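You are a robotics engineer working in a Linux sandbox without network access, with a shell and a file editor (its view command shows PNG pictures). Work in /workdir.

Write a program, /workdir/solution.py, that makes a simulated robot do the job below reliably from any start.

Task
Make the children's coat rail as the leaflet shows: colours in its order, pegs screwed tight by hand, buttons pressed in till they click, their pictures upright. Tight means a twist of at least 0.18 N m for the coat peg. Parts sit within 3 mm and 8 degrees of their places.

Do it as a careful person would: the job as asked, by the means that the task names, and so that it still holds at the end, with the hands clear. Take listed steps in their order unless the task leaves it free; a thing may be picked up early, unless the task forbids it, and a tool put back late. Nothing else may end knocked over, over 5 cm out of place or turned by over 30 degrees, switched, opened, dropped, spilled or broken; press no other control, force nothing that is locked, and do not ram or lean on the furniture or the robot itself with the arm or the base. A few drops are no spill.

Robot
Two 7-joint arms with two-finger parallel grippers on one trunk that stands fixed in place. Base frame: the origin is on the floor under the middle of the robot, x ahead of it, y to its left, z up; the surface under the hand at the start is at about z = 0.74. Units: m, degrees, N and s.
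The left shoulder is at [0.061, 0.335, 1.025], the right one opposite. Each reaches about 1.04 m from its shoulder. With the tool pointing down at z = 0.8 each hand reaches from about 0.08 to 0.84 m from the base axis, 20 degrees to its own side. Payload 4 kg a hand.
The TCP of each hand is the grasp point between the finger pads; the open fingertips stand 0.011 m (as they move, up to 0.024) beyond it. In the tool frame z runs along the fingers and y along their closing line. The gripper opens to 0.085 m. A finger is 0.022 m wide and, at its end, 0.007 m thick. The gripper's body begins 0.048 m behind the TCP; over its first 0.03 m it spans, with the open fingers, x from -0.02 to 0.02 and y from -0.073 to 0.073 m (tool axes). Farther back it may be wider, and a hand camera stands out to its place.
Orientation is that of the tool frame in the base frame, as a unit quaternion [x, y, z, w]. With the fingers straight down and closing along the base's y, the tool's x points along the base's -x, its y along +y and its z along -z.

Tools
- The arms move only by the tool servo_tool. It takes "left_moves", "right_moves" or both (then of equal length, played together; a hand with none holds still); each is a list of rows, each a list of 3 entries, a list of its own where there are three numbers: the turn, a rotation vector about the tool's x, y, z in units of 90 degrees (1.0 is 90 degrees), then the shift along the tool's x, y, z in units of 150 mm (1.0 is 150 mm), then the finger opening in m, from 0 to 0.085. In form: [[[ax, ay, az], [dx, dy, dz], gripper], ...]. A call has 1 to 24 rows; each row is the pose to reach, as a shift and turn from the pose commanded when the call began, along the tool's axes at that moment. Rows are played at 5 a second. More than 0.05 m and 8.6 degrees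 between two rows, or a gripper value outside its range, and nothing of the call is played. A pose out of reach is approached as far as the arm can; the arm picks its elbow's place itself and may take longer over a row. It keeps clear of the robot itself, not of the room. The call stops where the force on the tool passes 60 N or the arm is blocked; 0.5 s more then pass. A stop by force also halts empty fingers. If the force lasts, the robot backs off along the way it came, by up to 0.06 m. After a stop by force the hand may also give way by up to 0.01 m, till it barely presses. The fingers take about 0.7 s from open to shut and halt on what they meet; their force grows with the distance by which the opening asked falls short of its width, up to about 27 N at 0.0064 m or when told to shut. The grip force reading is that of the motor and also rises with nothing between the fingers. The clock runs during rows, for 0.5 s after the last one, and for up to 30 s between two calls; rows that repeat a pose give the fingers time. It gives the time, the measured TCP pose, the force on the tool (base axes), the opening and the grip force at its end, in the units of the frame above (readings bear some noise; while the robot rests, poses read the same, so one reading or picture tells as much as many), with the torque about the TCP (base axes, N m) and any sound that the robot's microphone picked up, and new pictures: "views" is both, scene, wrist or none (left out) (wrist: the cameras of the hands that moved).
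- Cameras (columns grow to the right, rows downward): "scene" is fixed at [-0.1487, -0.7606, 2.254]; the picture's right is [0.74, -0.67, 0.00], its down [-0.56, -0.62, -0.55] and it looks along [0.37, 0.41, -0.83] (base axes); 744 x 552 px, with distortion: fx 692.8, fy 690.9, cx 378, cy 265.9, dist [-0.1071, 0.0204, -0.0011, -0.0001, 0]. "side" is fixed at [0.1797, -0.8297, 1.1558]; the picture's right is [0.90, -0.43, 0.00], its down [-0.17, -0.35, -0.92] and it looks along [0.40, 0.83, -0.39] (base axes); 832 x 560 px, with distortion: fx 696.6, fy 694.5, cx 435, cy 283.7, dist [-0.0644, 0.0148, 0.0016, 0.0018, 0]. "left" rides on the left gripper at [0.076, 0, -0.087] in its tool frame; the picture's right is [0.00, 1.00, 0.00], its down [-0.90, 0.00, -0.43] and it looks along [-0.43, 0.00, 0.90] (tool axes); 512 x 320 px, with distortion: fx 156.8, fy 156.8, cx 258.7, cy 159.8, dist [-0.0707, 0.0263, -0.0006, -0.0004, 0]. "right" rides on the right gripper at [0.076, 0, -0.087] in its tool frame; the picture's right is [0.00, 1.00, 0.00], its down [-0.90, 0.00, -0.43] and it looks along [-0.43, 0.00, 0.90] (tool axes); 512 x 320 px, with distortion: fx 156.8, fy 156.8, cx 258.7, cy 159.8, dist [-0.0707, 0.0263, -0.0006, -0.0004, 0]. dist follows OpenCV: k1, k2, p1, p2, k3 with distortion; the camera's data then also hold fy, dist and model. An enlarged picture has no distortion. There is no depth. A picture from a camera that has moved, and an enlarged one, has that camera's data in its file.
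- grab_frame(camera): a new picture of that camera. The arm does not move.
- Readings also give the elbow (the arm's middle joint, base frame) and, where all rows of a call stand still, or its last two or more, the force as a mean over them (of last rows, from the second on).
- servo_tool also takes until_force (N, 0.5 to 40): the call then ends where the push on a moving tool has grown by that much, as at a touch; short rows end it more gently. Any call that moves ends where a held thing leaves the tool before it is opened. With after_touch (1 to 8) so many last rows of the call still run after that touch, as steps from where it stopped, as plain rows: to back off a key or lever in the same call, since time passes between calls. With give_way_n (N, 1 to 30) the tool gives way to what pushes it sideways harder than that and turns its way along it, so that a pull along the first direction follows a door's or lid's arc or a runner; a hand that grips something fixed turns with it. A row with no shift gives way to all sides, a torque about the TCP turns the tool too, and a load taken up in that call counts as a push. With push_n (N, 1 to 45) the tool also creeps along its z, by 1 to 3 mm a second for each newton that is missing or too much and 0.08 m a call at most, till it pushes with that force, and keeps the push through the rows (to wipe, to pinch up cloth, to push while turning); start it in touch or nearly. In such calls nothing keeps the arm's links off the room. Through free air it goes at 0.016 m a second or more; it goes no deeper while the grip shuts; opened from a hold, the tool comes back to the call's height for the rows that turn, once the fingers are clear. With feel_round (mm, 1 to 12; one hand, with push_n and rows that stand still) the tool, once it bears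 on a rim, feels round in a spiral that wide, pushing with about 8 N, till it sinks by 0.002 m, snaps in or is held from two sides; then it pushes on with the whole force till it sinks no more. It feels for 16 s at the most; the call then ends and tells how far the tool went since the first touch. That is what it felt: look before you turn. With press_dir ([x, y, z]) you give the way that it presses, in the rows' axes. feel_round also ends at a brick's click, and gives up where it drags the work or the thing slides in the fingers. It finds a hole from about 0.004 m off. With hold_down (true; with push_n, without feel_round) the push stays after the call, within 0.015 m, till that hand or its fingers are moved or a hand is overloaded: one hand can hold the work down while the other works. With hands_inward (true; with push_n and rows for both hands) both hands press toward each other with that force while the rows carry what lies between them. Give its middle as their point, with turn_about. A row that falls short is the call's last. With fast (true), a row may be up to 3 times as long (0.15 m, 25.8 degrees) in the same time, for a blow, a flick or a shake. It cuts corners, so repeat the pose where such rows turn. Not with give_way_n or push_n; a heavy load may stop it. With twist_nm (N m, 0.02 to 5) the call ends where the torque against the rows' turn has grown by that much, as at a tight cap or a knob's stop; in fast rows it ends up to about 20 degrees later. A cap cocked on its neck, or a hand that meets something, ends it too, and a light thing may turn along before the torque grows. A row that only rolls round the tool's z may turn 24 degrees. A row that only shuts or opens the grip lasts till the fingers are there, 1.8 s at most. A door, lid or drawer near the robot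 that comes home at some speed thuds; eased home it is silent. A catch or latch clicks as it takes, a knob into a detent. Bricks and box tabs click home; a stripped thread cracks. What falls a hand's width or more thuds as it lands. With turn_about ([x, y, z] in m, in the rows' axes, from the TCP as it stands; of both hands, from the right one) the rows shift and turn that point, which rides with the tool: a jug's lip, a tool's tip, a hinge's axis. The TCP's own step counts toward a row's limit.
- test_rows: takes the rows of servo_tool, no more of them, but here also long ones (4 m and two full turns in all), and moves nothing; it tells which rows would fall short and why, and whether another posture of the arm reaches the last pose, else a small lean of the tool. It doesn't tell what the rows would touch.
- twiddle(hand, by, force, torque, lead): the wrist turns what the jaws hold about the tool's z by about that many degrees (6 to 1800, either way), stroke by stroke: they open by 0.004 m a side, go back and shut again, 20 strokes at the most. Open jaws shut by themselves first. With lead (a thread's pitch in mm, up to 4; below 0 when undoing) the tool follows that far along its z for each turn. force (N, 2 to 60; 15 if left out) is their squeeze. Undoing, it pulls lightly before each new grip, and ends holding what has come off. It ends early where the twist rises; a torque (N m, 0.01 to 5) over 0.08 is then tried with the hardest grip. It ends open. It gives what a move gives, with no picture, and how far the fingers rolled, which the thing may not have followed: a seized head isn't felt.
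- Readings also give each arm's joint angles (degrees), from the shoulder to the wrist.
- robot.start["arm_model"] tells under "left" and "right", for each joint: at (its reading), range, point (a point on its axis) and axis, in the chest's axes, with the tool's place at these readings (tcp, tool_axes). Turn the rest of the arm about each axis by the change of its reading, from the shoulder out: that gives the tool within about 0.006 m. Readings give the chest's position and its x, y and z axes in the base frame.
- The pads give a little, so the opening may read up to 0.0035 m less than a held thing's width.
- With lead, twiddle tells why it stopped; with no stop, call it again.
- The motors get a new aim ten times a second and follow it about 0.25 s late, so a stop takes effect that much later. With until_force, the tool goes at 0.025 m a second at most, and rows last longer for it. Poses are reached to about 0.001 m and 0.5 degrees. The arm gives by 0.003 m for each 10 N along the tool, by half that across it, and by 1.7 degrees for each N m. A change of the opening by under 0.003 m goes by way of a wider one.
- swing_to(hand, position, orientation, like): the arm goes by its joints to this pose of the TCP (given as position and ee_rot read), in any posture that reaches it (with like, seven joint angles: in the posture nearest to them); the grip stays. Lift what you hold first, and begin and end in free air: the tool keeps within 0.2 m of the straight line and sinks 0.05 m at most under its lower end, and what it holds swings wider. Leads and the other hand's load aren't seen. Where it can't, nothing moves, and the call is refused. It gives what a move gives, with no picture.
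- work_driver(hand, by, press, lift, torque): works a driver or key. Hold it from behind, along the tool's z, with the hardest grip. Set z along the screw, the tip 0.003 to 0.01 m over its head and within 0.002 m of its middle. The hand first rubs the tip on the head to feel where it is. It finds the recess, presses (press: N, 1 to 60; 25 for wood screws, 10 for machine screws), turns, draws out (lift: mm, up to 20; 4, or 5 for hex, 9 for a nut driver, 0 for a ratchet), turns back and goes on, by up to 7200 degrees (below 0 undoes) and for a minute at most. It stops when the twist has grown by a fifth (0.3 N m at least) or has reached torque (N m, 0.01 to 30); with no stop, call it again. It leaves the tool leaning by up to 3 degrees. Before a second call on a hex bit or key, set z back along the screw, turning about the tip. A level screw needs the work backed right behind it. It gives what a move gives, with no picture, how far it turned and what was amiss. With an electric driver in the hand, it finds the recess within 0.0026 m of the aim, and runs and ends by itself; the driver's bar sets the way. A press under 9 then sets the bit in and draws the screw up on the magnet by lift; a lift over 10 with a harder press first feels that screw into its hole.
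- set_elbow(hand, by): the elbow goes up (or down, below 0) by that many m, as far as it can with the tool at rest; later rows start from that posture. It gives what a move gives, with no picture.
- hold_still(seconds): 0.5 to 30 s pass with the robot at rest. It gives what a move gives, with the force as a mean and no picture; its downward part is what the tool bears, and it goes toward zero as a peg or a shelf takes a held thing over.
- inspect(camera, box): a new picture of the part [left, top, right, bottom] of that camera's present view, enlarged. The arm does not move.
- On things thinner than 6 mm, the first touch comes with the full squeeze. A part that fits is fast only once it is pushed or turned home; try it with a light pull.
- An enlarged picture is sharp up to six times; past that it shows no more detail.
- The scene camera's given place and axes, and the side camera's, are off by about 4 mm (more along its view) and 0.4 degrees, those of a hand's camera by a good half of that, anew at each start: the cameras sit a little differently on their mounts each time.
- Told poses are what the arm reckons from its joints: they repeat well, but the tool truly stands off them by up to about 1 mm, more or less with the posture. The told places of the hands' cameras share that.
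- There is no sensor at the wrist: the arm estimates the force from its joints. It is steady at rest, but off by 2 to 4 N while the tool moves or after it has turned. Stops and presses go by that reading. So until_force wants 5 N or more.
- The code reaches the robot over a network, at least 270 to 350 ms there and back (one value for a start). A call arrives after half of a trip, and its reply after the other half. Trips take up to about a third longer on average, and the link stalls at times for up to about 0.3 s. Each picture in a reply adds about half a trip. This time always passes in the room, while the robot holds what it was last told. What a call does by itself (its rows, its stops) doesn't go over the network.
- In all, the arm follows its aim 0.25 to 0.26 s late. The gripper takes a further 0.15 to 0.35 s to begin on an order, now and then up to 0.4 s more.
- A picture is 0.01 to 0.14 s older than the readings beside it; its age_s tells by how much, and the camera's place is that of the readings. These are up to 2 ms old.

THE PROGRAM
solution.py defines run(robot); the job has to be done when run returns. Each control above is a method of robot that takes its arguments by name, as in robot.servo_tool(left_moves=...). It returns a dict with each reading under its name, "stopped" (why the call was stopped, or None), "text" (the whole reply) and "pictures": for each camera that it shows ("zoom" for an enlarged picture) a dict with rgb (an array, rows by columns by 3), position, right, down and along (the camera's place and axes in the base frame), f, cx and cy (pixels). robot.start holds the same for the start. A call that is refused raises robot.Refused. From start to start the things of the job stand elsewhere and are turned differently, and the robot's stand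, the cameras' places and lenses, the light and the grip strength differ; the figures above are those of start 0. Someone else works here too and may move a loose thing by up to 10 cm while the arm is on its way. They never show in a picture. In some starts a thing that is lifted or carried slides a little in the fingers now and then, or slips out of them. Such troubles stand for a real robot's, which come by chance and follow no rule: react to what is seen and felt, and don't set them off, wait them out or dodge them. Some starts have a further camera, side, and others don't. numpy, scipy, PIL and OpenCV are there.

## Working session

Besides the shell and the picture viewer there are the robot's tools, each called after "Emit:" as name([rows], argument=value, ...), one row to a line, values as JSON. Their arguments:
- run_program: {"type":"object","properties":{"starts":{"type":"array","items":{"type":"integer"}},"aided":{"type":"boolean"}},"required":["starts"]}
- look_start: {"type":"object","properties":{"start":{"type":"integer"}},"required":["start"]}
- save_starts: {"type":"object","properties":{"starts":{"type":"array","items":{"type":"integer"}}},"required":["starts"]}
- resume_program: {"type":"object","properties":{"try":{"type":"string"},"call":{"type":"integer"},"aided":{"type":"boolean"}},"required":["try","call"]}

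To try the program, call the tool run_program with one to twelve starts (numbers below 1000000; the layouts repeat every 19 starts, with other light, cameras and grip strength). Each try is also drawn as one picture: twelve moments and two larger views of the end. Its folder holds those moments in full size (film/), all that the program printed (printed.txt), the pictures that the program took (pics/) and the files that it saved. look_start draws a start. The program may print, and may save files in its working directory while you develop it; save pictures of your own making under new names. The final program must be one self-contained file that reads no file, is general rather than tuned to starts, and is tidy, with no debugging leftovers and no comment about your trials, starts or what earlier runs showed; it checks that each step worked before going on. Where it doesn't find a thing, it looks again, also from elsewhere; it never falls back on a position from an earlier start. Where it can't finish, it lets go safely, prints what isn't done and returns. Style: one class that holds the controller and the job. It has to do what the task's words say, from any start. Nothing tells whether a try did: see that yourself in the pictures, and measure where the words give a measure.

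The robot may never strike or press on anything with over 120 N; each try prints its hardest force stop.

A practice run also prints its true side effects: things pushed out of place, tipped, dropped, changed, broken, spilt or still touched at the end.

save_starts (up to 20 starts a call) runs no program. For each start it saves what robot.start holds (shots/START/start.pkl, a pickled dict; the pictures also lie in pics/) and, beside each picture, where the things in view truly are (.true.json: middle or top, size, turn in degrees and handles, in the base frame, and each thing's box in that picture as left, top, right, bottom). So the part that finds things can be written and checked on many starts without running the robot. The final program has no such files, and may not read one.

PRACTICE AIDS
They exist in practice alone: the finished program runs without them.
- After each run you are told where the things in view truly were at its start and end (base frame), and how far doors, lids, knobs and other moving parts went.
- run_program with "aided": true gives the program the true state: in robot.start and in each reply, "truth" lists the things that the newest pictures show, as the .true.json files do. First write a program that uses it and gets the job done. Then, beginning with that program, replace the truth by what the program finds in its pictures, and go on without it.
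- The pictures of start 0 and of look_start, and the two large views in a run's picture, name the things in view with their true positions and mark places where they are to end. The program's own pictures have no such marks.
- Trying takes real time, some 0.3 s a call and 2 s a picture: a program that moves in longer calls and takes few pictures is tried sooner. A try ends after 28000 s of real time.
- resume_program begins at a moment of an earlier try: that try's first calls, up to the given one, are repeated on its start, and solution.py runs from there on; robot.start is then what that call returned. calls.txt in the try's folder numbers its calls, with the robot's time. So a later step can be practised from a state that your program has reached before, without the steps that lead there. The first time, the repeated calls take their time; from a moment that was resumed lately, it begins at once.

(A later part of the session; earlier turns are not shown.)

```bash
cd /workdir && sed -n 1,520p solution.py
```

```text
"""Builds the children's coat rail: the buttons, then the collars, then the pegs.

Everything is found with the hands' cameras, by fitting the parts' known shapes to the edges in
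enlarged pictures. A part that lies tilted, or out of reach of the hand that can fit it, is first
set down on a free spot and taken anew. Poses are 4 x 4 matrices in the base frame; a part's z is
its axis, and a button's x points to the top of its picture.
"""
from itertools import product
from types import SimpleNamespace as Record

import cv2
import numpy as np
from numpy.linalg import inv, norm
from scipy.optimize import least_squares
from scipy.spatial.transform import Rotation

MM = 0.001
AHEAD, LEFT, UP = np.eye(3)
LEVEL = np.array([1.0, 1.0, 0.0])
DOWN = np.diag([-1.0, 1.0, -1.0])
SIDES = {'right': -1, 'left': 1}

# Heights of the surfaces; each arm is zeroed to them by a touch on the board.
TABLE = 0.74
MAT = TABLE + 0.010
BOARD = MAT + 0.016
CRUISE = MAT + 0.070            # what travels stays above a standing peg
HEADROOM = TABLE + 0.57         # the shelf overhangs the space behind the board
BOARD_HALF = (0.056, 0.225)
SLOTS = 0.088 * np.arange(2, -3, -1)        # along the board, from left to right
SOCKET_ROW, STUD_ROW = 0.0285, -0.024       # across the board
LEAFLET_LEAN = 33

# The arm
WRIST, REACH = 0.31, 0.712      # from the TCP to the wrist; from the shoulder to the wrist at most
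JOINT_LIMITS = np.radians([[-170, -120, -170, 22, -170, 10, -168], [170, 120, 170, 141, 170, 113, 168]])
REST, REST_JOINTS = np.array([0.32, 0.39, TABLE + 0.24]), [0, 20, 0, 115, 0, 45, 135]
CAMERA = np.array([[0, -0.9027, -0.4303, 0.0757],       # a hand's camera in the tool frame
                   [1, 0, 0, 0], [0, -0.4303, 0.9027, -0.0874], [0, 0, 0, 1]])
# How much wider than the part the fingers open, and how far they may reach into the margins round other things
ROOMY, SNUG = Record(gap=0.014, leeway=0), Record(gap=0.006, leeway=0.002)
LOOK, POISE = 0.11, 0.03        # distances from a grasp at which the part is looked at
STEEPEST = 70                   # the greatest lean of the tool
TIGHT, STILL_TIGHT, THREAD = 0.25, 0.2, 1.25

# Boxes of the hand camera's picture that the fingers leave free
HALVES = ([0, 20, 272, 190], [240, 20, 512, 190])
MIDDLE = [122, 20, 394, 190]
# With the cameras balanced so that the board looks like WOOD: each paint's range of hues and least saturation
WOOD = np.array([156, 120, 81])
PAINTS = {'red': (345, 372, 0.33), 'yellow': (39, 62, 0.45), 'green': (85, 165, 0.16),
          'blue': (195, 242, 0.27), 'purple': (250, 305, 0.19)}
# The buttons' pictures, upright, as polygons in mm; all but the boat as their right half
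HALF_PICTURES = [
    [(0, -10.3), (8.7, 0), (9.7, 2.5), (9.2, 5.6), (7, 7.9), (4.3, 8.5), (1.8, 7.7), (0, 6)],
    [(0, 9.4), (4, 8.6), (7.2, 6.3), (9.3, 3), (10, -0.5), (2.5, -0.5), (2.5, -10), (0, -10)],
    [(0, 11.9), (6.6, 1.8), (3, 1.8), (9, -6.6), (1.9, -6.6), (1.9, -11.3), (0, -11.3)],
    [(0, 11.3), (10.8, 0.6), (7.2, 0.6), (7.2, -9.6), (2, -9.6), (2, -2.4), (0, -2.4)]]
BOAT = [[(-10, -4), (10, -4), (6, -9.6), (-6, -9.6)], [(0.6, -2.5), (8.4, -2.5), (0.6, 11.4)],
        [(-0.6, -2.5), (-7.2, -2.5), (-0.6, 7.2)]]
PICTURES = [[half, [(-x, y) for x, y in half]] for half in HALF_PICTURES] + [BOAT]


def turned_shape(profile, rings, hole=0, **more):
    """A solid of revolution from (radius, height) pairs in mm; `rings` are its sharp rims."""
    profile = np.array(profile, float) * MM
    half = profile[-1, 1] / 2
    return Record(profile=profile - [0, half], rings=rings, hole=hole * MM, half=half,
                  radius=profile[:, 0].max(), **more)


# hold: the height of the grasp above the part's middle; depth: how far the fingertips pass it;
# base: the height of the fitted part's foot; entry: the way from its first touch to there;
# proud: how much of that way may be left before it is pressed or screwed home.
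SHAPES = {
    'button': turned_shape([(15, 0), (16, 1), (16, 17), (15, 18)], [0, 1, 2, 3], hold=0.005, depth=0.004,
                           row=SOCKET_ROW, base=BOARD - 0.006, entry=0.006, proud=0.0035),
    'collar': turned_shape([(22, 0), (22, 6), (20.6, 8.4)], [0, 2], 4.2, hold=0.0003, depth=0.003,
                           row=STUD_ROW, base=BOARD, entry=0.015, proud=0.002),
    'peg': turned_shape([(12, 0), (12, 1.5), (9.7, 13.7), (9.5, 34.2), (15, 42.2), (15, 53.1), (13.6, 56.7), (8.6, 59)],
                        [0, 6], hold=0.018, depth=0.006,
                        row=STUD_ROW, base=BOARD + 0.008, entry=0.007, proud=0.0062),
    'dowel': turned_shape([(3.2, 0), (3.2, 10)], [1]),
    'stud': turned_shape([(3.9, 0), (3.9, 6), (3.1, 7)], [2]),
    'socket': turned_shape([(16.8, 0), (16.8, 0.01)], [1])}
STEPS = ('button', 'collar', 'peg')


# ---------------------------------------------------------------- geometry

def unit(vector):
    return vector / np.maximum(norm(vector, axis=-1, keepdims=True), 1e-12)


def angle(a, b):
    return np.degrees(np.arccos(np.clip(a @ b, -1, 1)))


def wrap(degrees):
    return (degrees + 180) % 360 - 180


def bearing(vector):
    return np.degrees(np.arctan2(vector[1], vector[0]))


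def turn(axis, degrees):
    return cv2.Rodrigues(np.radians(degrees) * np.asarray(axis, float))[0]


def rotvec(rotation):
    return Rotation.from_matrix(rotation).as_rotvec()


def swing(a, b):
    """The least rotation that takes the direction a to b."""
    return turn(unit(np.cross(a, b)), angle(a, b))


def pose_of(position, rotation=np.eye(3)):
    pose = np.eye(4)
    pose[:3, :3], pose[:3, 3] = rotation, position
    return pose


def stood(centre, axis, toward=AHEAD):
    """The pose with its z along `axis` and its x as near to `toward` as may be."""
    y = unit(np.cross(axis, toward if abs(axis @ toward) < 0.9 else UP if abs(axis[2]) < 0.9 else LEFT))
    return pose_of(centre, np.column_stack([np.cross(y, axis), y, axis]))


def pointing_down(position, yaw, lean=0):
    """A tool pose; at yaw 0 its camera is on the robot's side, and `lean` points the fingers ahead."""
    return pose_of(position, turn(LEFT, -lean) @ turn(UP, yaw) @ DOWN)


def yaw_of(tool):
    return bearing(swing(tool[:3, 2], -UP) @ -tool[:3, 0])


def shifted(pose, by):
    return pose_of(pose[:3, 3] + by, pose[:3, :3])


def backed(tool, by):
    return shifted(tool, -by * tool[:3, 2])


def apply(pose, points):
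    return np.asarray(points) @ pose[:3, :3].T + pose[:3, 3]


def apart(a, b):
    """The distance and the angle between two poses."""
    return norm(a[:3, 3] - b[:3, 3]), np.degrees(norm(rotvec(a[:3, :3].T @ b[:3, :3])))


def tilted_axes(tilts, count):
    return [turn(UP, 360 * i / count) @ turn(LEFT, tilt) @ UP for tilt in tilts for i in range(count)]


def path(start, goal, step=0.035, long_way=False):
    """Poses a row apart on the straight way; the roll may go the long way round."""
    yaw = yaw_of(start)
    roll = wrap(yaw_of(goal) - yaw)
    roll -= 360 * np.sign(roll) * long_way
    count = max(norm(goal[:3, 3] - start[:3, 3]) / step, abs(roll) / 7.3 + angle(start[:3, 2], goal[:3, 2]) / 5.2)
    poses = []
    for t in np.linspace(0, 1, int(count) + 2)[1:]:
        blend = (1 - t) * start + t * goal
        poses.append(pose_of(blend[:3, 3], swing(-UP, unit(blend[:3, 2])) @ turn(UP, yaw + t * roll) @ DOWN))
    return poses


def circle(radius, height, step):
    """Points and tangents of a circle about z."""
    phi = np.linspace(0, 2 * np.pi, max(16, int(2 * np.pi * radius / step)), endpoint=False)
    cos, sin = np.cos(phi), np.sin(phi)
    return np.c_[radius * cos, radius * sin, height + 0 * phi], np.c_[-sin, cos, 0 * phi]


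def skin(shape):
    return np.vstack([circle(radius, height, 0.008)[0] for radius, height in shape.profile])


def rest_height(shape, axis):
    """How high the middle of a shape with this axis stands over its lowest point."""
    return (shape.profile @ [np.hypot(*axis[:2]), -axis[2]]).max()


# ---------------------------------------------------------------- the room that things take

def fingertip(width):
    """How far the fingertips stand beyond the TCP at this opening."""
    return np.sqrt(0.0571 ** 2 - (width / 2 - 0.0049) ** 2) - 0.0325


def hull(width):
    """Points that fill the fingers, the gripper's body and its camera, in the tool frame."""
    tip, y = fingertip(width), width / 2
    boxes = [(0.008, (-0.011, 0.011), (y, y + 0.007), (tip, tip)),
             (0.009, (-0.012, 0.012), (y, y + 0.013), (tip - 0.033, tip - 0.007)),
             (0.012, (-0.018, 0.018), (y, y + 0.033), (tip - 0.052, tip - 0.042)),
             (0.024, (-0.02, 0.02), (0.01, 0.07), (-0.09, -0.05)),
             (0.024, (-0.053, 0.04), (0.012, 0.036), (-0.13, -0.085)),
             (0.024, (0.063, 0.098), (0.008, 0.024), (-0.125, -0.084)),
             (0.04, (-0.038, 0.078), (0.015, 0.046), (-0.18, -0.14))]
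    half = np.array([point for step, *spans in boxes for point in product(
        *(np.linspace(low, high, int(np.ceil((high - low) / step)) + 1) for low, high in spans))])
    return np.vstack([half, half * [1, -1, 1]])


def block(frame, xs, ys, zs):
    """An obstacle: the box between these bounds in `frame`."""
    low, high = np.transpose([xs, ys, zs])
    return Record(pose=frame @ pose_of((low + high) / 2), half=(high - low) / 2, round=False)


def drum(pose, shape, margin=0.003):
    """An obstacle: the cylinder round a shape."""
    return Record(pose=pose, half=np.array([shape.radius, shape.radius, shape.half]) + margin, round=True)


def clearance(points, obstacles):
    """The least distance from the points to the obstacles, up to 0.1 m; below zero inside one."""
    least, middle = 0.1, points.mean(0)
    spread = norm(points - middle, axis=1).max()
    for thing in obstacles:
        if norm(thing.pose[:3, 3] - middle) - norm(thing.half) - spread < least:
            local = (points - thing.pose[:3, 3]) @ thing.pose[:3, :3]
            if thing.round:
                local[:, :2] = np.hypot(local[:, :1], local[:, 1:2]) * [1, 0]
            over = np.abs(local) - thing.half
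            least = min(least, (norm(np.maximum(over, 0), axis=1) + np.minimum(over.max(1), 0)).min())
    return least


def crowding(points, things):
    """A cost for coming near to things."""
    return 150 * max(0, 0.015 - clearance(points, things))


def arm_state(arm, joints):
    """The tool's pose, the Jacobian and the joints' places at these joint angles."""
    moved, points, axes = np.eye(4), [], []
    for point, axis, change in zip(arm.points, arm.axes, np.degrees(joints) - arm.at):
        points.append(apply(moved, point))
        axes.append(moved[:3, :3] @ axis)
        rotation = turn(axis, change)
        moved = moved @ pose_of(point - rotation @ point, rotation)
    tool, points, axes = moved @ arm.tool, np.array(points), np.array(axes)
    return tool, np.vstack([np.cross(axes, tool[:3, 3] - points).T, axes.T]), points


def rehearse(arm, joints, poses, room):
    """The joint angles after these poses; None if a joint nears its stop or a link the room."""
    low, high = np.minimum(JOINT_LIMITS[0], joints - 0.05), np.maximum(JOINT_LIMITS[1], joints + 0.05)
    links = []
    for goal in poses:
        for _ in range(2):
            tool, jacobian, points = arm_state(arm, joints)
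            error = np.r_[goal[:3, 3] - tool[:3, 3], cv2.Rodrigues(goal[:3, :3] @ tool[:3, :3].T)[0].ravel()]
            joints = joints + jacobian.T @ np.linalg.solve(jacobian @ jacobian.T + 1e-6 * np.eye(6), error)
        if (joints < low).any() or (joints > high).any() or norm(error) > 0.03:
            return None
        links += [np.linspace(points[3], points[5], 5), np.linspace(points[5], apply(tool, -0.12 * UP), 3)]
    return joints if clearance(np.vstack(links), room) > 0.06 else None


# ---------------------------------------------------------------- pictures

def make_view(picture, gains):
    """An enlarged picture with its camera and the maps that the searches work on."""
    rgb = picture['rgb']
    view = Record(eye=np.array(picture['position'], float), f=picture['f'],
                  axes=np.array([picture['right'], picture['down'], picture['along']], float),
                  centre=np.array([picture['cx'], picture['cy']]), size=np.array(rgb.shape[1::-1]),
                  tint=np.median(rgb[::4, ::4], axis=(0, 1)))
    smooth = cv2.GaussianBlur(np.float32(rgb * gains), (0, 0), 0.7)
    view.tone = np.log(smooth + 14) @ np.float32([[0.25, 1, 0.45], [0.35, -1, 0.45], [0.1, 0, -0.9]])
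    hue, saturation, value = cv2.split(cv2.cvtColor((smooth + 0.1) / 255, cv2.COLOR_RGB2HSV))
    view.wood = np.uint8((hue > 12) & (hue < 45) & (saturation > 0.28))
    view.bare = np.uint8(saturation < 0.28)
    view.colours = {colour: np.uint8(((hue - low) % 360 < high - low) & (saturation > np.maximum(least, 0.05 / value)))
                    for colour, (low, high, least) in PAINTS.items()}
    # Edge directions, as doubled angles, at about a millimetre a pixel
    view.coarse = min(1.0, norm(cast(view, view.size / 2, MAT) - view.eye) / (view.f * MM))
    small = cv2.resize(view.tone, None, fx=view.coarse, fy=view.coarse, interpolation=cv2.INTER_AREA)
    dx, dy = cv2.Sobel(small, cv2.CV_32F, 1, 0) / 4, cv2.Sobel(small, cv2.CV_32F, 0, 1) / 4
    xx, yy, xy = (dx * dx).sum(2), (dy * dy).sum(2), (dx * dy).sum(2)
    view.grain = cv2.GaussianBlur(np.dstack([xx - yy, 2 * xy]) / (xx + yy + 0.06 ** 2)[..., None], (0, 0), 0.8)
    return view


def corrected(view, fix):
    """The view with its camera shifted by fix[:3] and turned by fix[3:], in the camera's axes."""
    return Record(**{**vars(view), 'eye': view.eye + fix[:3] @ view.axes,
                     'axes': cv2.Rodrigues(fix[3:])[0] @ view.axes})


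def project(view, points):
    local = (points - view.eye) @ view.axes.T
    return local[..., :2] / np.maximum(local[..., 2:], MM) * view.f + view.centre


def cast(view, pixel, height):
    """The point at this height that a pixel shows."""
    ray = np.r_[(pixel - view.centre) / view.f, 1] @ view.axes
    return view.eye + ray * (height - view.eye[2]) / min(ray[2], -0.1)


def inside(view, pixels, margin=2):
    return ((pixels > margin) & (pixels < view.size - 1 - margin)).all(-1)


def sample(image, pixels, border=cv2.BORDER_REPLICATE):
    return cv2.remap(image, pixels.astype(np.float32), None, cv2.INTER_LINEAR, borderMode=border)


def across(view, points, tangents):
    """The picture's directions across a curve."""
    along = unit(project(view, points + 1e-4 * tangents) - project(view, points))
    return along[:, ::-1] * [-1, 1]


def outline(shape, pose, eye, step=0.0015):
    """Points and tangents of the edges of a shape that are seen from `eye`."""
    eye, profile = apply(inv(pose), eye), shape.profile
    out, phi = np.hypot(*eye[:2]), np.arctan2(eye[1], eye[0])
    # The radius that each band of the profile has when it is drawn out to the height of the eye
    flare = profile[:-1, 0] + np.diff(profile[:, 0]) * (eye[2] - profile[:-1, 1]) / np.diff(profile[:, 1])
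    curves = [circle(shape.hole, np.sign(eye[2]) * shape.half, step)] if shape.hole else []
    for i, (radius, height) in enumerate(profile):
        points, tangents = circle(radius, height, step)
        if i in shape.rings:
            curves.append((points, tangents))
        elif 0 < i < len(flare):
            facing = points[:, :2] @ eye[:2] / radius
            rim = (facing > flare[i - 1]) != (facing > flare[i])
            curves.append((points[rim], tangents[rim]))
        if i < len(flare) and abs(flare[i]) < out and profile[i + 1, 1] - height > 0.002:
            for side in phi + np.arccos(flare[i] / out) * np.array([1, -1]):
                low, high = profile[i:i + 2] @ [[np.cos(side), np.sin(side), 0], [0, 0, 1]]
                points = np.linspace(low, high, int(norm(high - low) / step) + 3)[1:-1]
                curves.append((points, 0 * points + unit(high - low)))
    points, tangents = map(np.vstack, zip(*curves))
    sight = points[:, None] + unit(eye - points)[:, None] * np.geomspace(0.0004, 0.07, 22)[:, None]
    wall = np.interp(sight[..., 2], profile[:, 1], profile[:, 0], left=0, right=0)
    seen = (np.hypot(sight[..., 0], sight[..., 1]) > wall - 0.00005).all(1)
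    return apply(pose, points[seen]), tangents[seen] @ pose[:3, :3].T


def sweep(view, points, tangents, reach, step):
    """The best score, with its level shift, of laying a curve along the picture's edges."""
    steps = np.arange(-reach, reach + step / 2, step)
    shifts = np.dstack([*np.meshgrid(steps, steps), np.zeros((len(steps),) * 2)]).reshape(-1, 3)
    local = np.float32((points - view.eye) @ view.axes.T) + np.float32(shifts @ view.axes.T)[:, None]
    pixels = local[..., :2] / local[..., 2:] * np.float32(view.f * view.coarse)
    grain = sample(view.grain, pixels + np.float32((view.centre + 0.5) * view.coarse - 0.5), cv2.BORDER_CONSTANT)
    x, y = across(view, points, tangents).T
    scores = grain.reshape(len(shifts), -1) @ np.float32(np.c_[x * x - y * y, 2 * x * y]).ravel()
    return scores.max() / len(points), shifts[scores.argmax()]


def slide(view, shape, pose, reach, step=0.0012):
    score, shift = sweep(view, *outline(shape, pose, view.eye, 0.003), reach, step)
    return score, shifted(pose, shift)


def nearest_edges(view, pixels, normals, reach):
    """The offset of the nearest edge along each normal, in pixels, and how clear it is (0 to 1)."""
    steps = np.arange(-np.ceil(reach) - 2, np.ceil(reach) + 2.5)
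    lines = pixels[:, None] + steps[:, None] * normals[:, None]
    sideways = normals[:, None, ::-1] * [1, -1]
    tone = sum(sample(view.tone, lines + k * sideways) for k in range(-2, 3)) / 5
    slope, steps = norm(tone[:, 2:] - tone[:, :-2], axis=2), steps[2:-2]
    before, here, after = slope[:, :-2], slope[:, 1:-1], slope[:, 2:]
    merit = ((here >= before) & (here > after)) * np.minimum(here, 0.25 + 0.1 * here) * np.exp(-(steps / reach) ** 2)
    best = np.arange(len(pixels)), merit.argmax(1)
    a, b, c = before[best], here[best], after[best]
    offsets = steps[best[1]] + np.clip(0.5 * (a - c) / np.minimum(a - 2 * b + c, -1e-6), -0.5, 0.5)
    return offsets, np.clip((b - 0.015) / 0.06, 0, 1) * (merit[best] > 0) * inside(view, pixels)


def fit(view, shape, pose, rise=0.005, tilt=(0.4, 0.4), reaches=(3, 2, 1.3, 0.8, 0.6, 0.5)):
    """Draws a shape's outline onto the picture's edges; `rise` and `tilt` say how far its height
    and its tilts about x and y are in doubt. Gives the share of the outline that lies on an edge, and the pose."""
    first, prior = pose, 1 / np.array([0.01, 0.01, rise, *tilt]) ** 2
    for reach in MM * np.array(reaches):
        points, tangents = outline(shape, pose, view.eye)
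        pixels, normals = project(view, points), across(view, points, tangents)
        scale = view.f / ((pose[:3, 3] - view.eye) @ view.axes[2])
        offsets, clear = nearest_edges(view, pixels, normals, max(reach * scale, 1.5))
        motions = [*np.eye(3), *(np.cross(pose[:3, k], points - pose[:3, 3]) for k in (0, 1))]
        jacobian = np.array([((project(view, points + 1e-5 * motion) - pixels) * normals).sum(1)
                             for motion in motions]) / 1e-5 / scale
        pull = np.r_[first[:3, 3] - pose[:3, 3], np.cross(pose[:3, 2], first[:3, 2]) @ pose[:3, :2]]
        change = np.zeros(5)
        for _ in range(4):
            weights = clear / (1 + ((offsets / scale - change @ jacobian) / (0.35 * reach)) ** 2) / (0.4 * MM) ** 2
            change = np.linalg.solve((jacobian * weights) @ jacobian.T + np.diag(prior),
                                     (jacobian * weights) @ offsets / scale + prior * pull)
        pose = pose_of(pose[:3, 3] + change[:3], pose[:3, :3] @ cv2.Rodrigues(np.r_[change[3:], 0])[0])
    return (clear * np.exp(-(offsets / max(0.4 * MM * scale, 1)) ** 2)).mean(), pose


def fit_level(view, shape, pose, rise=1e-6):
    """A fit that keeps the axis, and unless told otherwise the height."""
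    return fit(view, shape, pose, rise, (1e-6, 1e-6), (1.5, 1, 0.7, 0.5, 0.5))


def best_fits(view, guesses, reach, **doubts):
    """The fits that come of the likeliest of some (kind, pose) guesses, and of the first
    just as it stands; the best first."""
    slid = sorted(((*slide(view, SHAPES[kind], pose, reach), kind) for kind, pose in guesses), key=lambda s: -s[0])
    fits = [(*fit(view, SHAPES[kind], pose, **doubts), kind) for _, pose, kind in slid[:10]]
    fits += [(*fit(view, SHAPES[kind], pose, reaches=(1, 0.7, 0.5, 0.5), **doubts), kind) for kind, pose in guesses[:1]]
    return sorted((Record(score=score, pose=pose, kind=kind) for score, pose, kind in fits), key=lambda f: -f.score)


def lies_flat(pose):
    return abs(pose[2, 2]) > np.cos(np.radians(7))


def read_face(view, pose):
    """A button's pose, set right by the face that the camera sees: its picture, or its blank back."""
    facing = np.sign((view.eye - pose[:3, 3]) @ pose[:3, 2])
    face = stood(pose[:3, 3], facing * pose[:3, 2], pose[:3, 0])
    radii, phi = np.arange(1, 14.1, 0.5)[:, None], np.radians(np.arange(360))
    top, left = radii * np.cos(phi), radii * np.sin(phi)
    disc = np.dstack([top * MM, left * MM, 0 * top + SHAPES['button'].half])
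    tone = sample(view.tone, project(view, apply(face, disc)))

    def spectrum(rings):
        rings = (rings - rings.mean(1, keepdims=True)) * np.sqrt(radii)
        return np.fft.rfft(rings / (norm(rings) + 1e-9))

    ink = norm(tone - np.median(tone[-3:], axis=(0, 1)), axis=2)
    matches = []
    for polygons in PICTURES:
        drawing = np.zeros((300, 300), np.float32)
        for polygon in polygons:
            cv2.fillPoly(drawing, [np.int32(np.round(np.array(polygon) * 10 + 150))], 1)
        drawn = sample(cv2.GaussianBlur(drawing, (0, 0), 3), np.dstack([-left, top]) * 10 + 150)
        matches.append(np.fft.irfft((spectrum(ink) * spectrum(drawn).conj()).sum(0)))
    match = np.max(matches, axis=0)
    if match.max() > 0.5:
        return face @ pose_of(0, turn(UP, match.argmax()))
    return face @ pose_of(0, turn(AHEAD, 180))


def patches(view, mask, height, least, most):
    """The middles, at this height, of the mask's patches with an area in a range (mm²)."""
    mask = cv2.morphologyEx(mask, cv2.MORPH_OPEN, np.ones((3, 3), np.uint8))
    for contour in cv2.findContours(mask, cv2.RETR_LIST, cv2.CHAIN_APPROX_SIMPLE)[0]:
        moments = cv2.moments(cv2.convexHull(contour))
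        if moments['m00'] > 8 and cv2.contourArea(contour, True) < 0:
            point = cast(view, np.array([moments['m10'], moments['m01']]) / moments['m00'], height)
            if least < moments['m00'] * ((point - view.eye) @ view.axes[2] / view.f / MM) ** 2 < most:
                yield point


class CoatRail:
    """Drives the two arms and builds the rail. A step that goes wrong raises RuntimeError."""

    def __init__(self, robot):
        self.robot = robot
        self.state = dict(robot.start)
        self.arms = {hand: self.make_arm(hand) for hand in SIDES}
        self.hand = 'right'         # the one at work; the other rests
        self.held = None            # the part in it
        self.heard = ''
        self.board = pose_of([0.55, 0, 0])      # the board's middle, on the floor; a guess until it is seen
        self.layout = None          # mat, table and leaflet, measured in the board's frame
        self.order = None           # the colours from left to right
        self.parts = []
        self.fitted = set()         # (kind, slot)
        self.flaws = []             # what is amiss with parts that cannot be taken out again
        self.failed_grasps = []

    # ------------------------------------------------------------ the job

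    def build(self):
        try:
            self.get_ready()
            for kind in STEPS:
                for slot in [*range(len(SLOTS))] * 2:
                    self.persist(kind, slot)
                if any((kind, slot) not in self.fitted for slot in range(len(SLOTS))):
                    break
        except RuntimeError as trouble:
            print('Stopped:', trouble)
        self.finish()

    def get_ready(self):
        self.straighten()
        self.find_board()
        for hand in SIDES:
            self.calibrate(hand)
        self.measure_layout()
        self.read_leaflet()
        self.search(self.all_found)

    def persist(self, kind, slot):
        for _ in range(6):
            if (kind, slot) in self.fitted:
                return
            try:
                self.mount(kind, slot)
            except RuntimeError as trouble:
                print(f'{self.order[slot]} place, {kind}: {trouble}')
                self.recover()

    def mount(self, kind, slot):
        """Brings a part to its seat, by way of a free spot as often as it takes, and fits it."""
        seat = self.seat(kind, slot)
        part = self.choose(kind, slot)
        for other in self.loose_near(seat, 0.05, part):
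            self.clear_away(other)
        for _ in range(4):
```

```bash
cd /workdir && sed -n 520,980p solution.py
```

```text
        for _ in range(4):
            self.take(part, seat)
            plan = self.plan_put(self.hand, part, part.grip, seat)
            if plan and plan.final:
                flaw = self.insert(seat, plan.tool)
                self.flaws += [f'{kind} {slot + 1} ({flaw})'] if flaw else []
                self.fitted.add((kind, slot))
                part.loose = False
                return
            self.set_down()
        raise RuntimeError('found no hold from which it can be fitted')

    def clear_away(self, part):
        self.take(part, None)
        self.set_down()

    def recover(self):
        """Frees the hand after a failed step, and looks for whatever it has lost."""
        lost = None if self.gripping() else self.held
        try:
            if self.held and not lost:
                self.set_down()
            else:
                self.let_go()
            if lost:
                above = self.tool()[:3, 3] * LEVEL + (TABLE + 0.21) * UP
                self.travel(pointing_down(above, 30 * SIDES[self.hand], 15), 0.085)
                for box in HALVES:
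                    self.scan(self.picture(box), thorough=lost.kind == 'peg')
        except RuntimeError as trouble:
            print('While recovering:', trouble)
            if self.held:
                self.lower(0.2)
                self.let_go()

    def finish(self):
        try:
            self.recover()
            self.rest()
        except RuntimeError as trouble:
            print('The hand could not withdraw:', trouble)
        undone = [f'{kind} {slot + 1}' for kind in STEPS for slot in range(len(SLOTS))
                  if (kind, slot) not in self.fitted] + self.flaws
        print('Not done (counted from the left): ' + ', '.join(undone) if undone else 'The rail is finished.')

    def seat(self, kind, slot):
        shape = SHAPES[kind]
        return self.board @ pose_of([shape.row, SLOTS[slot], shape.base + shape.half])

    # ------------------------------------------------------------ taking, fitting and setting down

    def take(self, part, seat):
        """Goes to a part, measures it twice on the way in, grasps it and lifts it."""
        for attempt in range(6):
            self.study(part)
            self.raise_elbow()
            plan = self.plan_pick(part, seat, ROOMY) or (attempt > 1 and self.plan_pick(part, seat, SNUG))
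            if not plan:
                part.sure = False
                if attempt % 2:
                    self.make_way(part, seat)
                continue
            self.failed_grasps.append(plan)
            if self.close_in(part, plan):
                break
            self.failed_grasps.pop()
        else:
            raise RuntimeError('found no way to grasp it')
        tool = part.pose @ inv(plan.grip)
        self.approach(backed(tool, POISE - 0.004), tool, step=0.004)
        if apart(self.tool(), tool)[0] > 0.003:
            raise RuntimeError('the fingers met something')
        self.set_fingers(0)
        part.grip = inv(self.tool()) @ part.pose
        part.grip[1, 3] = 0
        self.held = part
        self.forget(part)
        if not self.gripping():
            raise RuntimeError('the fingers did not close on it')
        self.failed_grasps.pop()
        self.move(shifted(self.tool(), 0.025 * UP), 0.008)
        self.measure_grip()

    def close_in(self, part, plan):
        """Brings the open fingers over the part; False if it doesn't lie as the plan took it to."""
        def as_planned():
            self.measure(part)
            tool = part.pose @ inv(plan.grip)
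            distance, degrees = apart(tool, plan.tool)
            room = self.room_to_grasp(part, tool, plan.manner, self.obstacles(part))
            return distance < 0.01 and degrees < 8 and room > -0.0005

        self.use(plan.hand)
        self.travel(backed(plan.tool, LOOK), 2 * SHAPES[part.kind].radius + plan.manner.gap)
        self.scan(self.picture(MIDDLE), near=part.pose[:3, 3])
        if not as_planned():
            return False
        self.move(backed(part.pose @ inv(plan.grip), POISE))
        return as_planned()

    def make_way(self, part, seat):
        """With no grasp to be had, moves a neighbour aside, or else starts from fresh postures."""
        for other in self.loose_near(part.pose, 0.11, part) if seat is not None else []:
            if self.plan_pick(other, None, ROOMY):
                return self.clear_away(other)
        self.rest()
        self.straighten()

    def insert(self, seat, tool):
        """Puts the held part into its seat, makes it fast and checks it; gives any flaw that has to stay."""
        part = self.held
        for attempt in range(3):
            self.travel(self.viewpoint(part, tool))
            seat = self.measure_seat(part.kind, seat)
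            tool = self.line_up(part, seat, tool)
            if self.enter(part, tool, feel=attempt > 0):
                break
        else:
            raise RuntimeError('it does not go in')
        tight = part.kind != 'peg' or self.screw()
        around = self.tool()
        self.let_go()
        flaw = self.check_seated(part, seat) if tight else 'it does not come tight'
        if flaw and 'snap' not in self.heard and (part.kind != 'peg' or self.unscrew(part, around)):
            raise RuntimeError(flaw)
        if part.kind == 'button' and 'snap' not in self.heard:
            self.press(seat)
            return self.check_seated(part, seat) if 'snap' in self.heard else 'it does not click'
        return flaw

    def line_up(self, part, seat, tool):
        """Brings the part down to just over its seat, and gives the tool pose that puts it in."""
        entry = SHAPES[part.kind].entry
        for attempt in range(4):
            self.measure_grip()
            if not self.fit_to_insert(part, part.grip):
                raise RuntimeError('it has shifted in the fingers')
            if part.kind != 'button':
                seat = stood(seat[:3, 3], UP, (tool @ part.grip)[:3, 0])
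            tool = seat @ inv(part.grip)
            high, low = (shifted(tool, (entry + gap) * UP) for gap in (0.014, 0.004))
            distance, degrees = apart(self.tool(), low)
            if attempt == 3 or (distance < 0.0015 and degrees < 1):
                break
            # The last stretch is straight down, so that the joints' friction acts as it will in the seat.
            self.traverse(path(self.tool(), high, 0.015) + path(high, low, 0.004))
        return tool

    def enter(self, part, tool, feel):
        """Lowers the part into its seat; True if it went in. A peg stops at the thread's start."""
        shape = SHAPES[part.kind]
        self.heard = ''

        def entered(slack=0):
            return 'snap' in self.heard or self.tool()[2, 3] - tool[2, 3] < shape.proud + slack

        self.approach(shifted(tool, (shape.entry + 0.003) * UP), shifted(tool, -0.003 * UP))
        if feel and not entered():
            self.push(10, feel_round=3)
        return entered(0.002 if feel and part.kind == 'peg' else 0)

    def press(self, seat):
        """Presses on a button with the shut fingertips, harder each time, until it clicks."""
        over = pose_of(apply(seat, (SHAPES['button'].half + fingertip(0) + 0.012) * UP), self.tool()[:3, :3])
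        self.set_fingers(0)
        self.move(over)
        self.lower(0.018)
        for newtons in (15, 25, 40):
            if 'snap' not in self.heard:
                self.push(newtons)
        self.let_go()
        self.set_fingers(0.05)

    def screw(self):
        """Turns the peg down its stud; True once the twist has risen to tight."""
        rolled = 0
        for _ in range(6):
            torque = TIGHT if rolled < 2200 else STILL_TIGHT
            reply = self.call('twiddle', hand=self.hand, by=900, force=15, torque=torque, lead=THREAD)
            rolled += reply.get('fingers rolled', 0)
            if 'hold nothing' in (reply['stopped'] or ''):
                raise RuntimeError('the peg has left the fingers')
            if 'rose to the torque' in (reply['stopped'] or ''):
                return True
        return False

    def unscrew(self, part, around):
        """Goes back round a peg that does not sit right and undoes it; True once it is in the hand."""
        self.approach(around, step=0.004)
        self.held = part
        for _ in range(3):
            self.call('twiddle', hand=self.hand, by=-900, force=60, torque=1, lead=-THREAD)
            if self.gripping():
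                self.arms[self.hand].opening = 0
                self.forget(part)
                return True
        self.held = None
        self.let_go()
        return False

    def set_down(self):
        """Stands or lays the held part on a free spot that both hands reach."""
        part = self.held
        plan = self.plan_put(self.hand, part, part.grip, None)
        if not plan:
            raise RuntimeError('found no spot to set it down')
        self.travel(shifted(plan.tool, 0.025 * UP))
        self.measure_grip()
        now = self.tool() @ part.grip
        self.lower(now[2, 3] - rest_height(SHAPES[part.kind], now[:3, 2]) - self.ground(now[:3, 3]) + 0.002)
        self.let_go()

    def let_go(self):
        """Opens the fingers and draws the hand up; a part that was in them is noted where it stays."""
        part, still_held = self.held, self.gripping()
        if part:
            self.held = None
            if still_held or self.state[self.hand + '_gripper_width'] > 2 * SHAPES[part.kind].radius:
                part.pose = self.tool() @ part.grip
                part.sightings, part.sure = [Record(way=-UP, score=1, pose=part.pose)], True
                self.parts.append(part)
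        arm = self.arms[self.hand]
        width = self.state[self.hand + '_gripper_width']
        if arm.opening == 0 and width > 0.01:
            self.set_fingers(min(0.085, width + 0.010))
        rise = CRUISE + 0.01 - apply(self.tool(), hull(arm.opening))[:, 2].min()
        if rise > 0:
            self.move(shifted(self.tool(), max(rise, 0.06) * UP), 0.015)

    # ------------------------------------------------------------ planning

    def plan_pick(self, part, seat, manner):
        """The best hand and grasp that are clear of everything and leave a way on."""
        obstacles, things = self.obstacles(part), self.things(part) + self.margins()
        cloud = hull(2 * SHAPES[part.kind].radius + manner.gap)
        options = sorted(self.grasps(part, seat), key=lambda option: option.cost)
        for first in range(0, len(options), 40):
            batch = [option for option in options[first:first + 40]
                     if self.room_to_grasp(part, option.tool, manner, obstacles) > 0]
            for option in batch:
                option.cost += crowding(apply(option.tool, cloud), things)
            for option in sorted(batch, key=lambda option: option.cost):
                hand, look = option.hand, backed(option.tool, LOOK)
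                way = self.route(hand, self.tool(hand), self.joints(hand), look, cloud, self.obstacles())
                joints = way and self.rehearsed(hand, way.joints, path(look, option.tool))
                if joints is not None and self.plan_put(hand, part, option.grip, seat if option.direct else None,
                                                        (option.tool, joints), only_final=option.direct):
                    return Record(**vars(option), manner=manner)
        return None

    def grasps(self, part, seat):
        """Grasps across a part's axis within reach, costed by the handling that they leave to do."""
        shape, axis = SHAPES[part.kind], part.pose[:3, 2]
        held_at = apply(part.pose, shape.hold * (-UP if axis[2] < -0.5 else UP))
        level = unit(np.cross(UP, axis)) if abs(axis[2]) < 0.999 else LEFT
        tip = fingertip(2 * shape.radius)
        for spin, pitch in product(range(0, 360, 15), (0, 12, 18, 24, 30, 37, 45, 55, 68, 90, 112, 135)):
            for sign, at_corner in product((1, -1) if pitch else (1,), (False, True)):
                y = turn(axis, spin) @ level
                z = turn(y, sign * pitch) @ -axis
                lean = angle(z, -UP)
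                if lean > 50 or (at_corner and (part.kind != 'collar' or not 0 < pitch < 35)):
                    continue
                rotation = np.column_stack([np.cross(y, z), y, z])
                # A leaning hand takes a thin collar with the lower corners of its pads.
                depth = (shape.depth - 0.004 * np.sin(np.radians(pitch))) / np.cos(np.radians(pitch))
                spot = [-sign * 0.007, 0, tip - depth] if at_corner else [0, 0, tip - shape.depth]
                tool = pose_of(held_at - rotation @ spot, rotation)
                grip = inv(tool) @ part.pose
                failed = [old.hand for old in self.failed_grasps if norm(old.tool[:3, 3] - tool[:3, 3]) < 0.02
                          for _ in range(1 + 2 * (abs(old.tool[:3, 1] @ y) > 0.9))]
                cost = (lean + pitch) / 30 + 10 * (pitch > STEEPEST) + at_corner
                for hand in SIDES:
                    if self.stretch(hand, tool) < REACH:
                        effort = cost + self.strain(hand, tool) + 2 * failed.count(hand)
                        yield Record(hand=hand, tool=tool, grip=grip, direct=False, cost=effort + 10)
                        if seat is not None and not pitch and self.stretch(hand, seat @ inv(grip)) < REACH:
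                            effort += self.strain(hand, seat @ inv(grip)) if part.kind == 'button' else 0
                            yield Record(hand=hand, tool=tool, grip=grip, direct=True, cost=effort)

    def plan_put(self, hand, part, grip, seat, start=None, only_final=False):
        """The tool pose that puts a part, held so, into its seat, or failing that on a free spot."""
        shape = SHAPES[part.kind]
        tool, joints = start or (self.tool(hand), self.joints(hand))
        axis = DOWN @ grip[:3, 2]
        lying = angle(axis, UP) > STEEPEST
        rest_axis = unit(axis * LEVEL) if lying else UP
        level = swing(axis, rest_axis) @ DOWN
        rotations = [turn(UP, yaw) @ level for yaw in range(0, 360, 15)]
        groups = []
        if seat is not None and self.fit_to_insert(part, grip):
            upright = [(seat @ inv(grip))[:3, :3]] if part.kind == 'button' else rotations
            groups.append((True, seat[:3, 3], upright))
        if not only_final:
            groups += [(False, spot + rest_height(shape, rest_axis) * UP, rotations) for spot in self.free_spots(part)]
        obstacles, things = self.obstacles(part), self.things(part)
        fingers = np.vstack([hull(2 * shape.radius), hull(2 * shape.radius + 0.010)])
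        cloud = np.vstack([hull(2 * shape.radius), apply(grip, skin(shape))])
        for final, centre, choices in groups:
            options = []
            for rotation in choices:
                goal = pose_of(centre - rotation @ grip[:3, 3], rotation)
                points = apply(goal, fingers)
                if self.stretch(hand, goal) < REACH and clearance(points, obstacles) > -0.001:
                    # A part laid down points sideways, where a leaning hand gets at it best.
                    cost = self.strain(hand, goal) + crowding(points, things) + 3 * abs(rotation[0] @ grip[:3, 2])
                    options.append((cost + abs(wrap(yaw_of(goal) - yaw_of(tool))) / 200, goal))
            for _, goal in sorted(options, key=lambda option: option[0])[:8]:
                hover = self.viewpoint(part, goal, cloud) if final else shifted(goal, 0.025 * UP)
                way = self.route(hand, tool, joints, hover, cloud, obstacles)
                if way and self.rehearsed(hand, way.joints, path(hover, goal)) is not None:
                    return Record(tool=goal, final=final)
        return None

    @staticmethod
    def fit_to_insert(part, grip):
        """Whether the part lies straight enough in the fingers; a peg must also be on the wrist's axis."""
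        pitch = angle(grip[:3, 2], -UP)
        return pitch < 3 and abs(grip[0, 3]) < 0.0015 if part.kind == 'peg' else pitch < 7

    def viewpoint(self, part, tool, cloud=None):
        """A clear pose over the seat from which the camera sees it past the held part."""
        cloud = self.cloud() if cloud is None else cloud
        for height in np.arange(0.02, 0.09, 0.01):
            pose = shifted(tool, (SHAPES[part.kind].entry + height) * UP - 0.028 * tool[:3, 0])
            if clearance(apply(pose, cloud), self.obstacles(part)) > 0.004:
                break
        return pose

    def free_spots(self, part):
        """The roomiest few places on the table between the robot and the mat."""
        front = apply(self.board, self.layout.mat[0][0] * AHEAD)[0]
        others = [other.pose[:3, 3] for other in self.parts if other is not part]
        spots = [np.array([front - x, y, TABLE]) for x in (0.07, 0.12) for y in np.linspace(-0.18, 0.18, 7)]

        def merit(spot):
            room = min([0.13] + [norm((spot - other) * LEVEL) for other in others])
            return room - 0.1 * abs(spot[1]) + 0.1 * spot[0]

        return sorted(spots, key=merit, reverse=True)[:3]

    def route(self, hand, start, joints, goal, cloud, obstacles):
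        """Legs up, across and down to a pose that the hand and the arm can follow, or None."""
        height = CRUISE - min((cloud @ pose[2, :3]).min() for pose in (start, goal))
        for lift, long_way in product((0, 0.02, 0.04), (False, True)):
            above = [shifted(pose, max(0, height + lift - pose[2, 3]) * UP) for pose in (start, goal)]
            legs = [path(start, above[0], 0.02), path(*above, long_way=long_way), path(above[1], goal, 0.02)]
            if (all(clearance(apply(pose, cloud), obstacles) > 0.006 for pose in legs[1])
                    and all(clearance(apply(pose, cloud), obstacles) > 0 for pose in legs[2])):
                end = self.rehearsed(hand, joints, sum(legs, []))
                if end is not None:
                    needed = [above[0][2, 3] > start[2, 3] + MM, True, above[1][2, 3] > goal[2, 3] + MM]
                    return Record(legs=[leg for leg, need in zip(legs, needed) if need], joints=end)
                if long_way:
                    break
        return None

    def rehearsed(self, hand, joints, poses):
        """The joint angles after these poses, if the arm keeps clear of the room and of the resting arm."""
        x, y, z = REST
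        other = block(np.diag([1, -SIDES[hand], 1, 1]), (-1, x + 0.11), (y - 0.11, 1), (z - 0.04, 2))
        return rehearse(self.arms[hand], joints, poses, self.room() + [other])

    @staticmethod
    def room_to_grasp(part, tool, manner, obstacles):
        """The clearance of the hand on its way in to a grasp, and as it closes."""
        width = 2 * SHAPES[part.kind].radius
        open_hand = hull(width + manner.gap)
        swept = np.vstack([hull(width)] + [open_hand - back * UP for back in (0, 0.02, 0.05)])
        return clearance(apply(tool, swept), obstacles) + manner.leeway

    def stretch(self, hand, tool):
        """The distance from the shoulder to the wrist once the tool is lifted from this pose."""
        return norm(backed(tool, WRIST)[:3, 3] + 0.07 * UP - self.arms[hand].points[1])

    def strain(self, hand, tool):
        """A cost for a stretched arm, and for a camera that is not toward the robot's middle."""
        return 15 * max(0, self.stretch(hand, tool) - 0.64) + abs((SIDES[hand] * yaw_of(tool) + 30) % 360 - 80) / 150

    def room(self):
        """What the whole arm keeps clear of: the table, whatever stands beside it, leaflet and shelf."""
        far, board, layout = (-2, 2), self.board, self.layout
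        room = [block(board, far, far, (0, TABLE + 0.0007)), block(board, (0.09, 2), far, (HEADROOM + 0.015, 2))]
        if layout:
            room += [block(board, far, (-2, layout.table[0] + 0.01), (0, 2)),
                     block(board, far, (layout.table[1] - 0.01, 2), (0, 2)),
                     block(layout.leaflet, (-0.005, 0.1), np.add(layout.leaflet_ends, [-0.005, 0.005]), (-0.01, 0.35))]
        return room

    def things(self, but=None):
        """The parts, studs and leaflet as obstacles."""
        studs = [drum(self.board @ pose_of([STUD_ROW, y, BOARD + 0.011]), SHAPES['stud']) for y in SLOTS]
        return [drum(part.pose, SHAPES[part.kind]) for part in self.parts if part is not but] + studs + self.room()[2:]

    def obstacles(self, but=None):
        (x, y), board = BOARD_HALF, self.board
        fixed = [block(board, (-x - 0.002, x + 0.002), (-y, y), (0, BOARD + 0.0007))]
        fixed += [block(board, (-x - 0.014, x + 0.014), (end - 0.026, end + 0.026), (0, BOARD - 0.002))
                  for end in (-y + 0.009, y - 0.009)]
        if self.layout:
            fixed.append(block(board, *(self.layout.mat + [-0.001, 0.001]), (0, MAT + 0.0007)))
        return fixed + self.room()[:2] + self.things(but)

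    def margins(self):
        """The strip behind the mat, where other people's things may lie, is best kept out of."""
        return [block(self.board, (self.layout.mat[0][1] + 0.02, 2), (-2, 2), (0, CRUISE))]

    def ground(self, point):
        """The height of the surface under a point."""
        x, y, _ = apply(inv(self.board), point)
        (front, back), (right, left) = self.layout.mat
        if abs(x) < BOARD_HALF[0] and abs(y) < BOARD_HALF[1]:
            return BOARD
        return MAT if front < x < back and right < y < left else TABLE

    def gap_under(self, shape, pose):
        """How far a shape at this pose is off the surface under it."""
        lowest = min(apply(pose, skin(shape)), key=lambda point: point[2])
        return lowest[2] - self.ground(pose[:3, 3] if lies_flat(pose) else lowest)

    # ------------------------------------------------------------ finding the workplace

    def find_board(self):
        x, y = BOARD_HALF
        rim, along_rim = circle(SHAPES['socket'].radius, 0, 0.003)
        curves = [(rim + [SOCKET_ROW, slot, 0], along_rim) for slot in SLOTS]
        corners = np.array([(-x, -y, 0), (-x, y, 0), (x, y, 0), (x, -y, 0)])
        for a, b in zip(corners, np.roll(corners, 1, 0)):
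            curves.append((np.linspace(a, b, 20), np.tile(unit(b - a), (20, 1))))
        points, tangents = map(np.vstack, zip(*curves))
        for ahead, side in product((0.55, 0.45), (0, -0.15, 0.15)):
            self.use('left' if side > 0 else 'right')
            self.travel(pointing_down([ahead, side, TABLE + 0.24], 0, 8), 0.085)
            view = self.picture(MIDDLE)
            guesses = [pose_of([ahead, side, BOARD], turn(UP, yaw)) for yaw in range(-10, 11, 2)]
            found = [(*sweep(view, apply(pose, points), tangents @ pose[:3, :3].T, 0.14, 0.002), pose)
                     for pose in guesses]
            score, shift, pose = max(found, key=lambda one: one[0])
            if score > 0.3:
                self.board = shifted(pose, shift - BOARD * UP)
                return
        raise RuntimeError('cannot find the board')

    def calibrate(self, hand):
        """Zeroes an arm's height on the board, then finds from sights of the sockets how its camera
        sits and where this arm has the board."""
        self.use(hand)
        arm, side = self.arms[hand], SIDES[hand]
        spot = apply(self.board, [0, 0.044 * side, BOARD + fingertip(0) + 0.012])
        self.travel(pointing_down(spot, 30 * side), 0)
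        if not self.lower(0.035):
            raise RuntimeError('cannot feel the board')
        self.picture(MIDDLE)
        arm.offset[2] += BOARD + fingertip(0) - self.tool()[2, 3]
        sights = []
        for yaw, height in ((15, 0.07), (15, 0.18), (100, 0.12), (190, 0.18), (190, 0.07)):
            over = apply(self.board, [SOCKET_ROW, SLOTS[2 - side], BOARD + height])
            self.travel(pointing_down(over, yaw * side), 0.085)
            for y in SLOTS[1 - side:4 - side]:
                socket = np.array([SOCKET_ROW, y, BOARD])
                if self.in_sight(apply(self.board, socket)):
```

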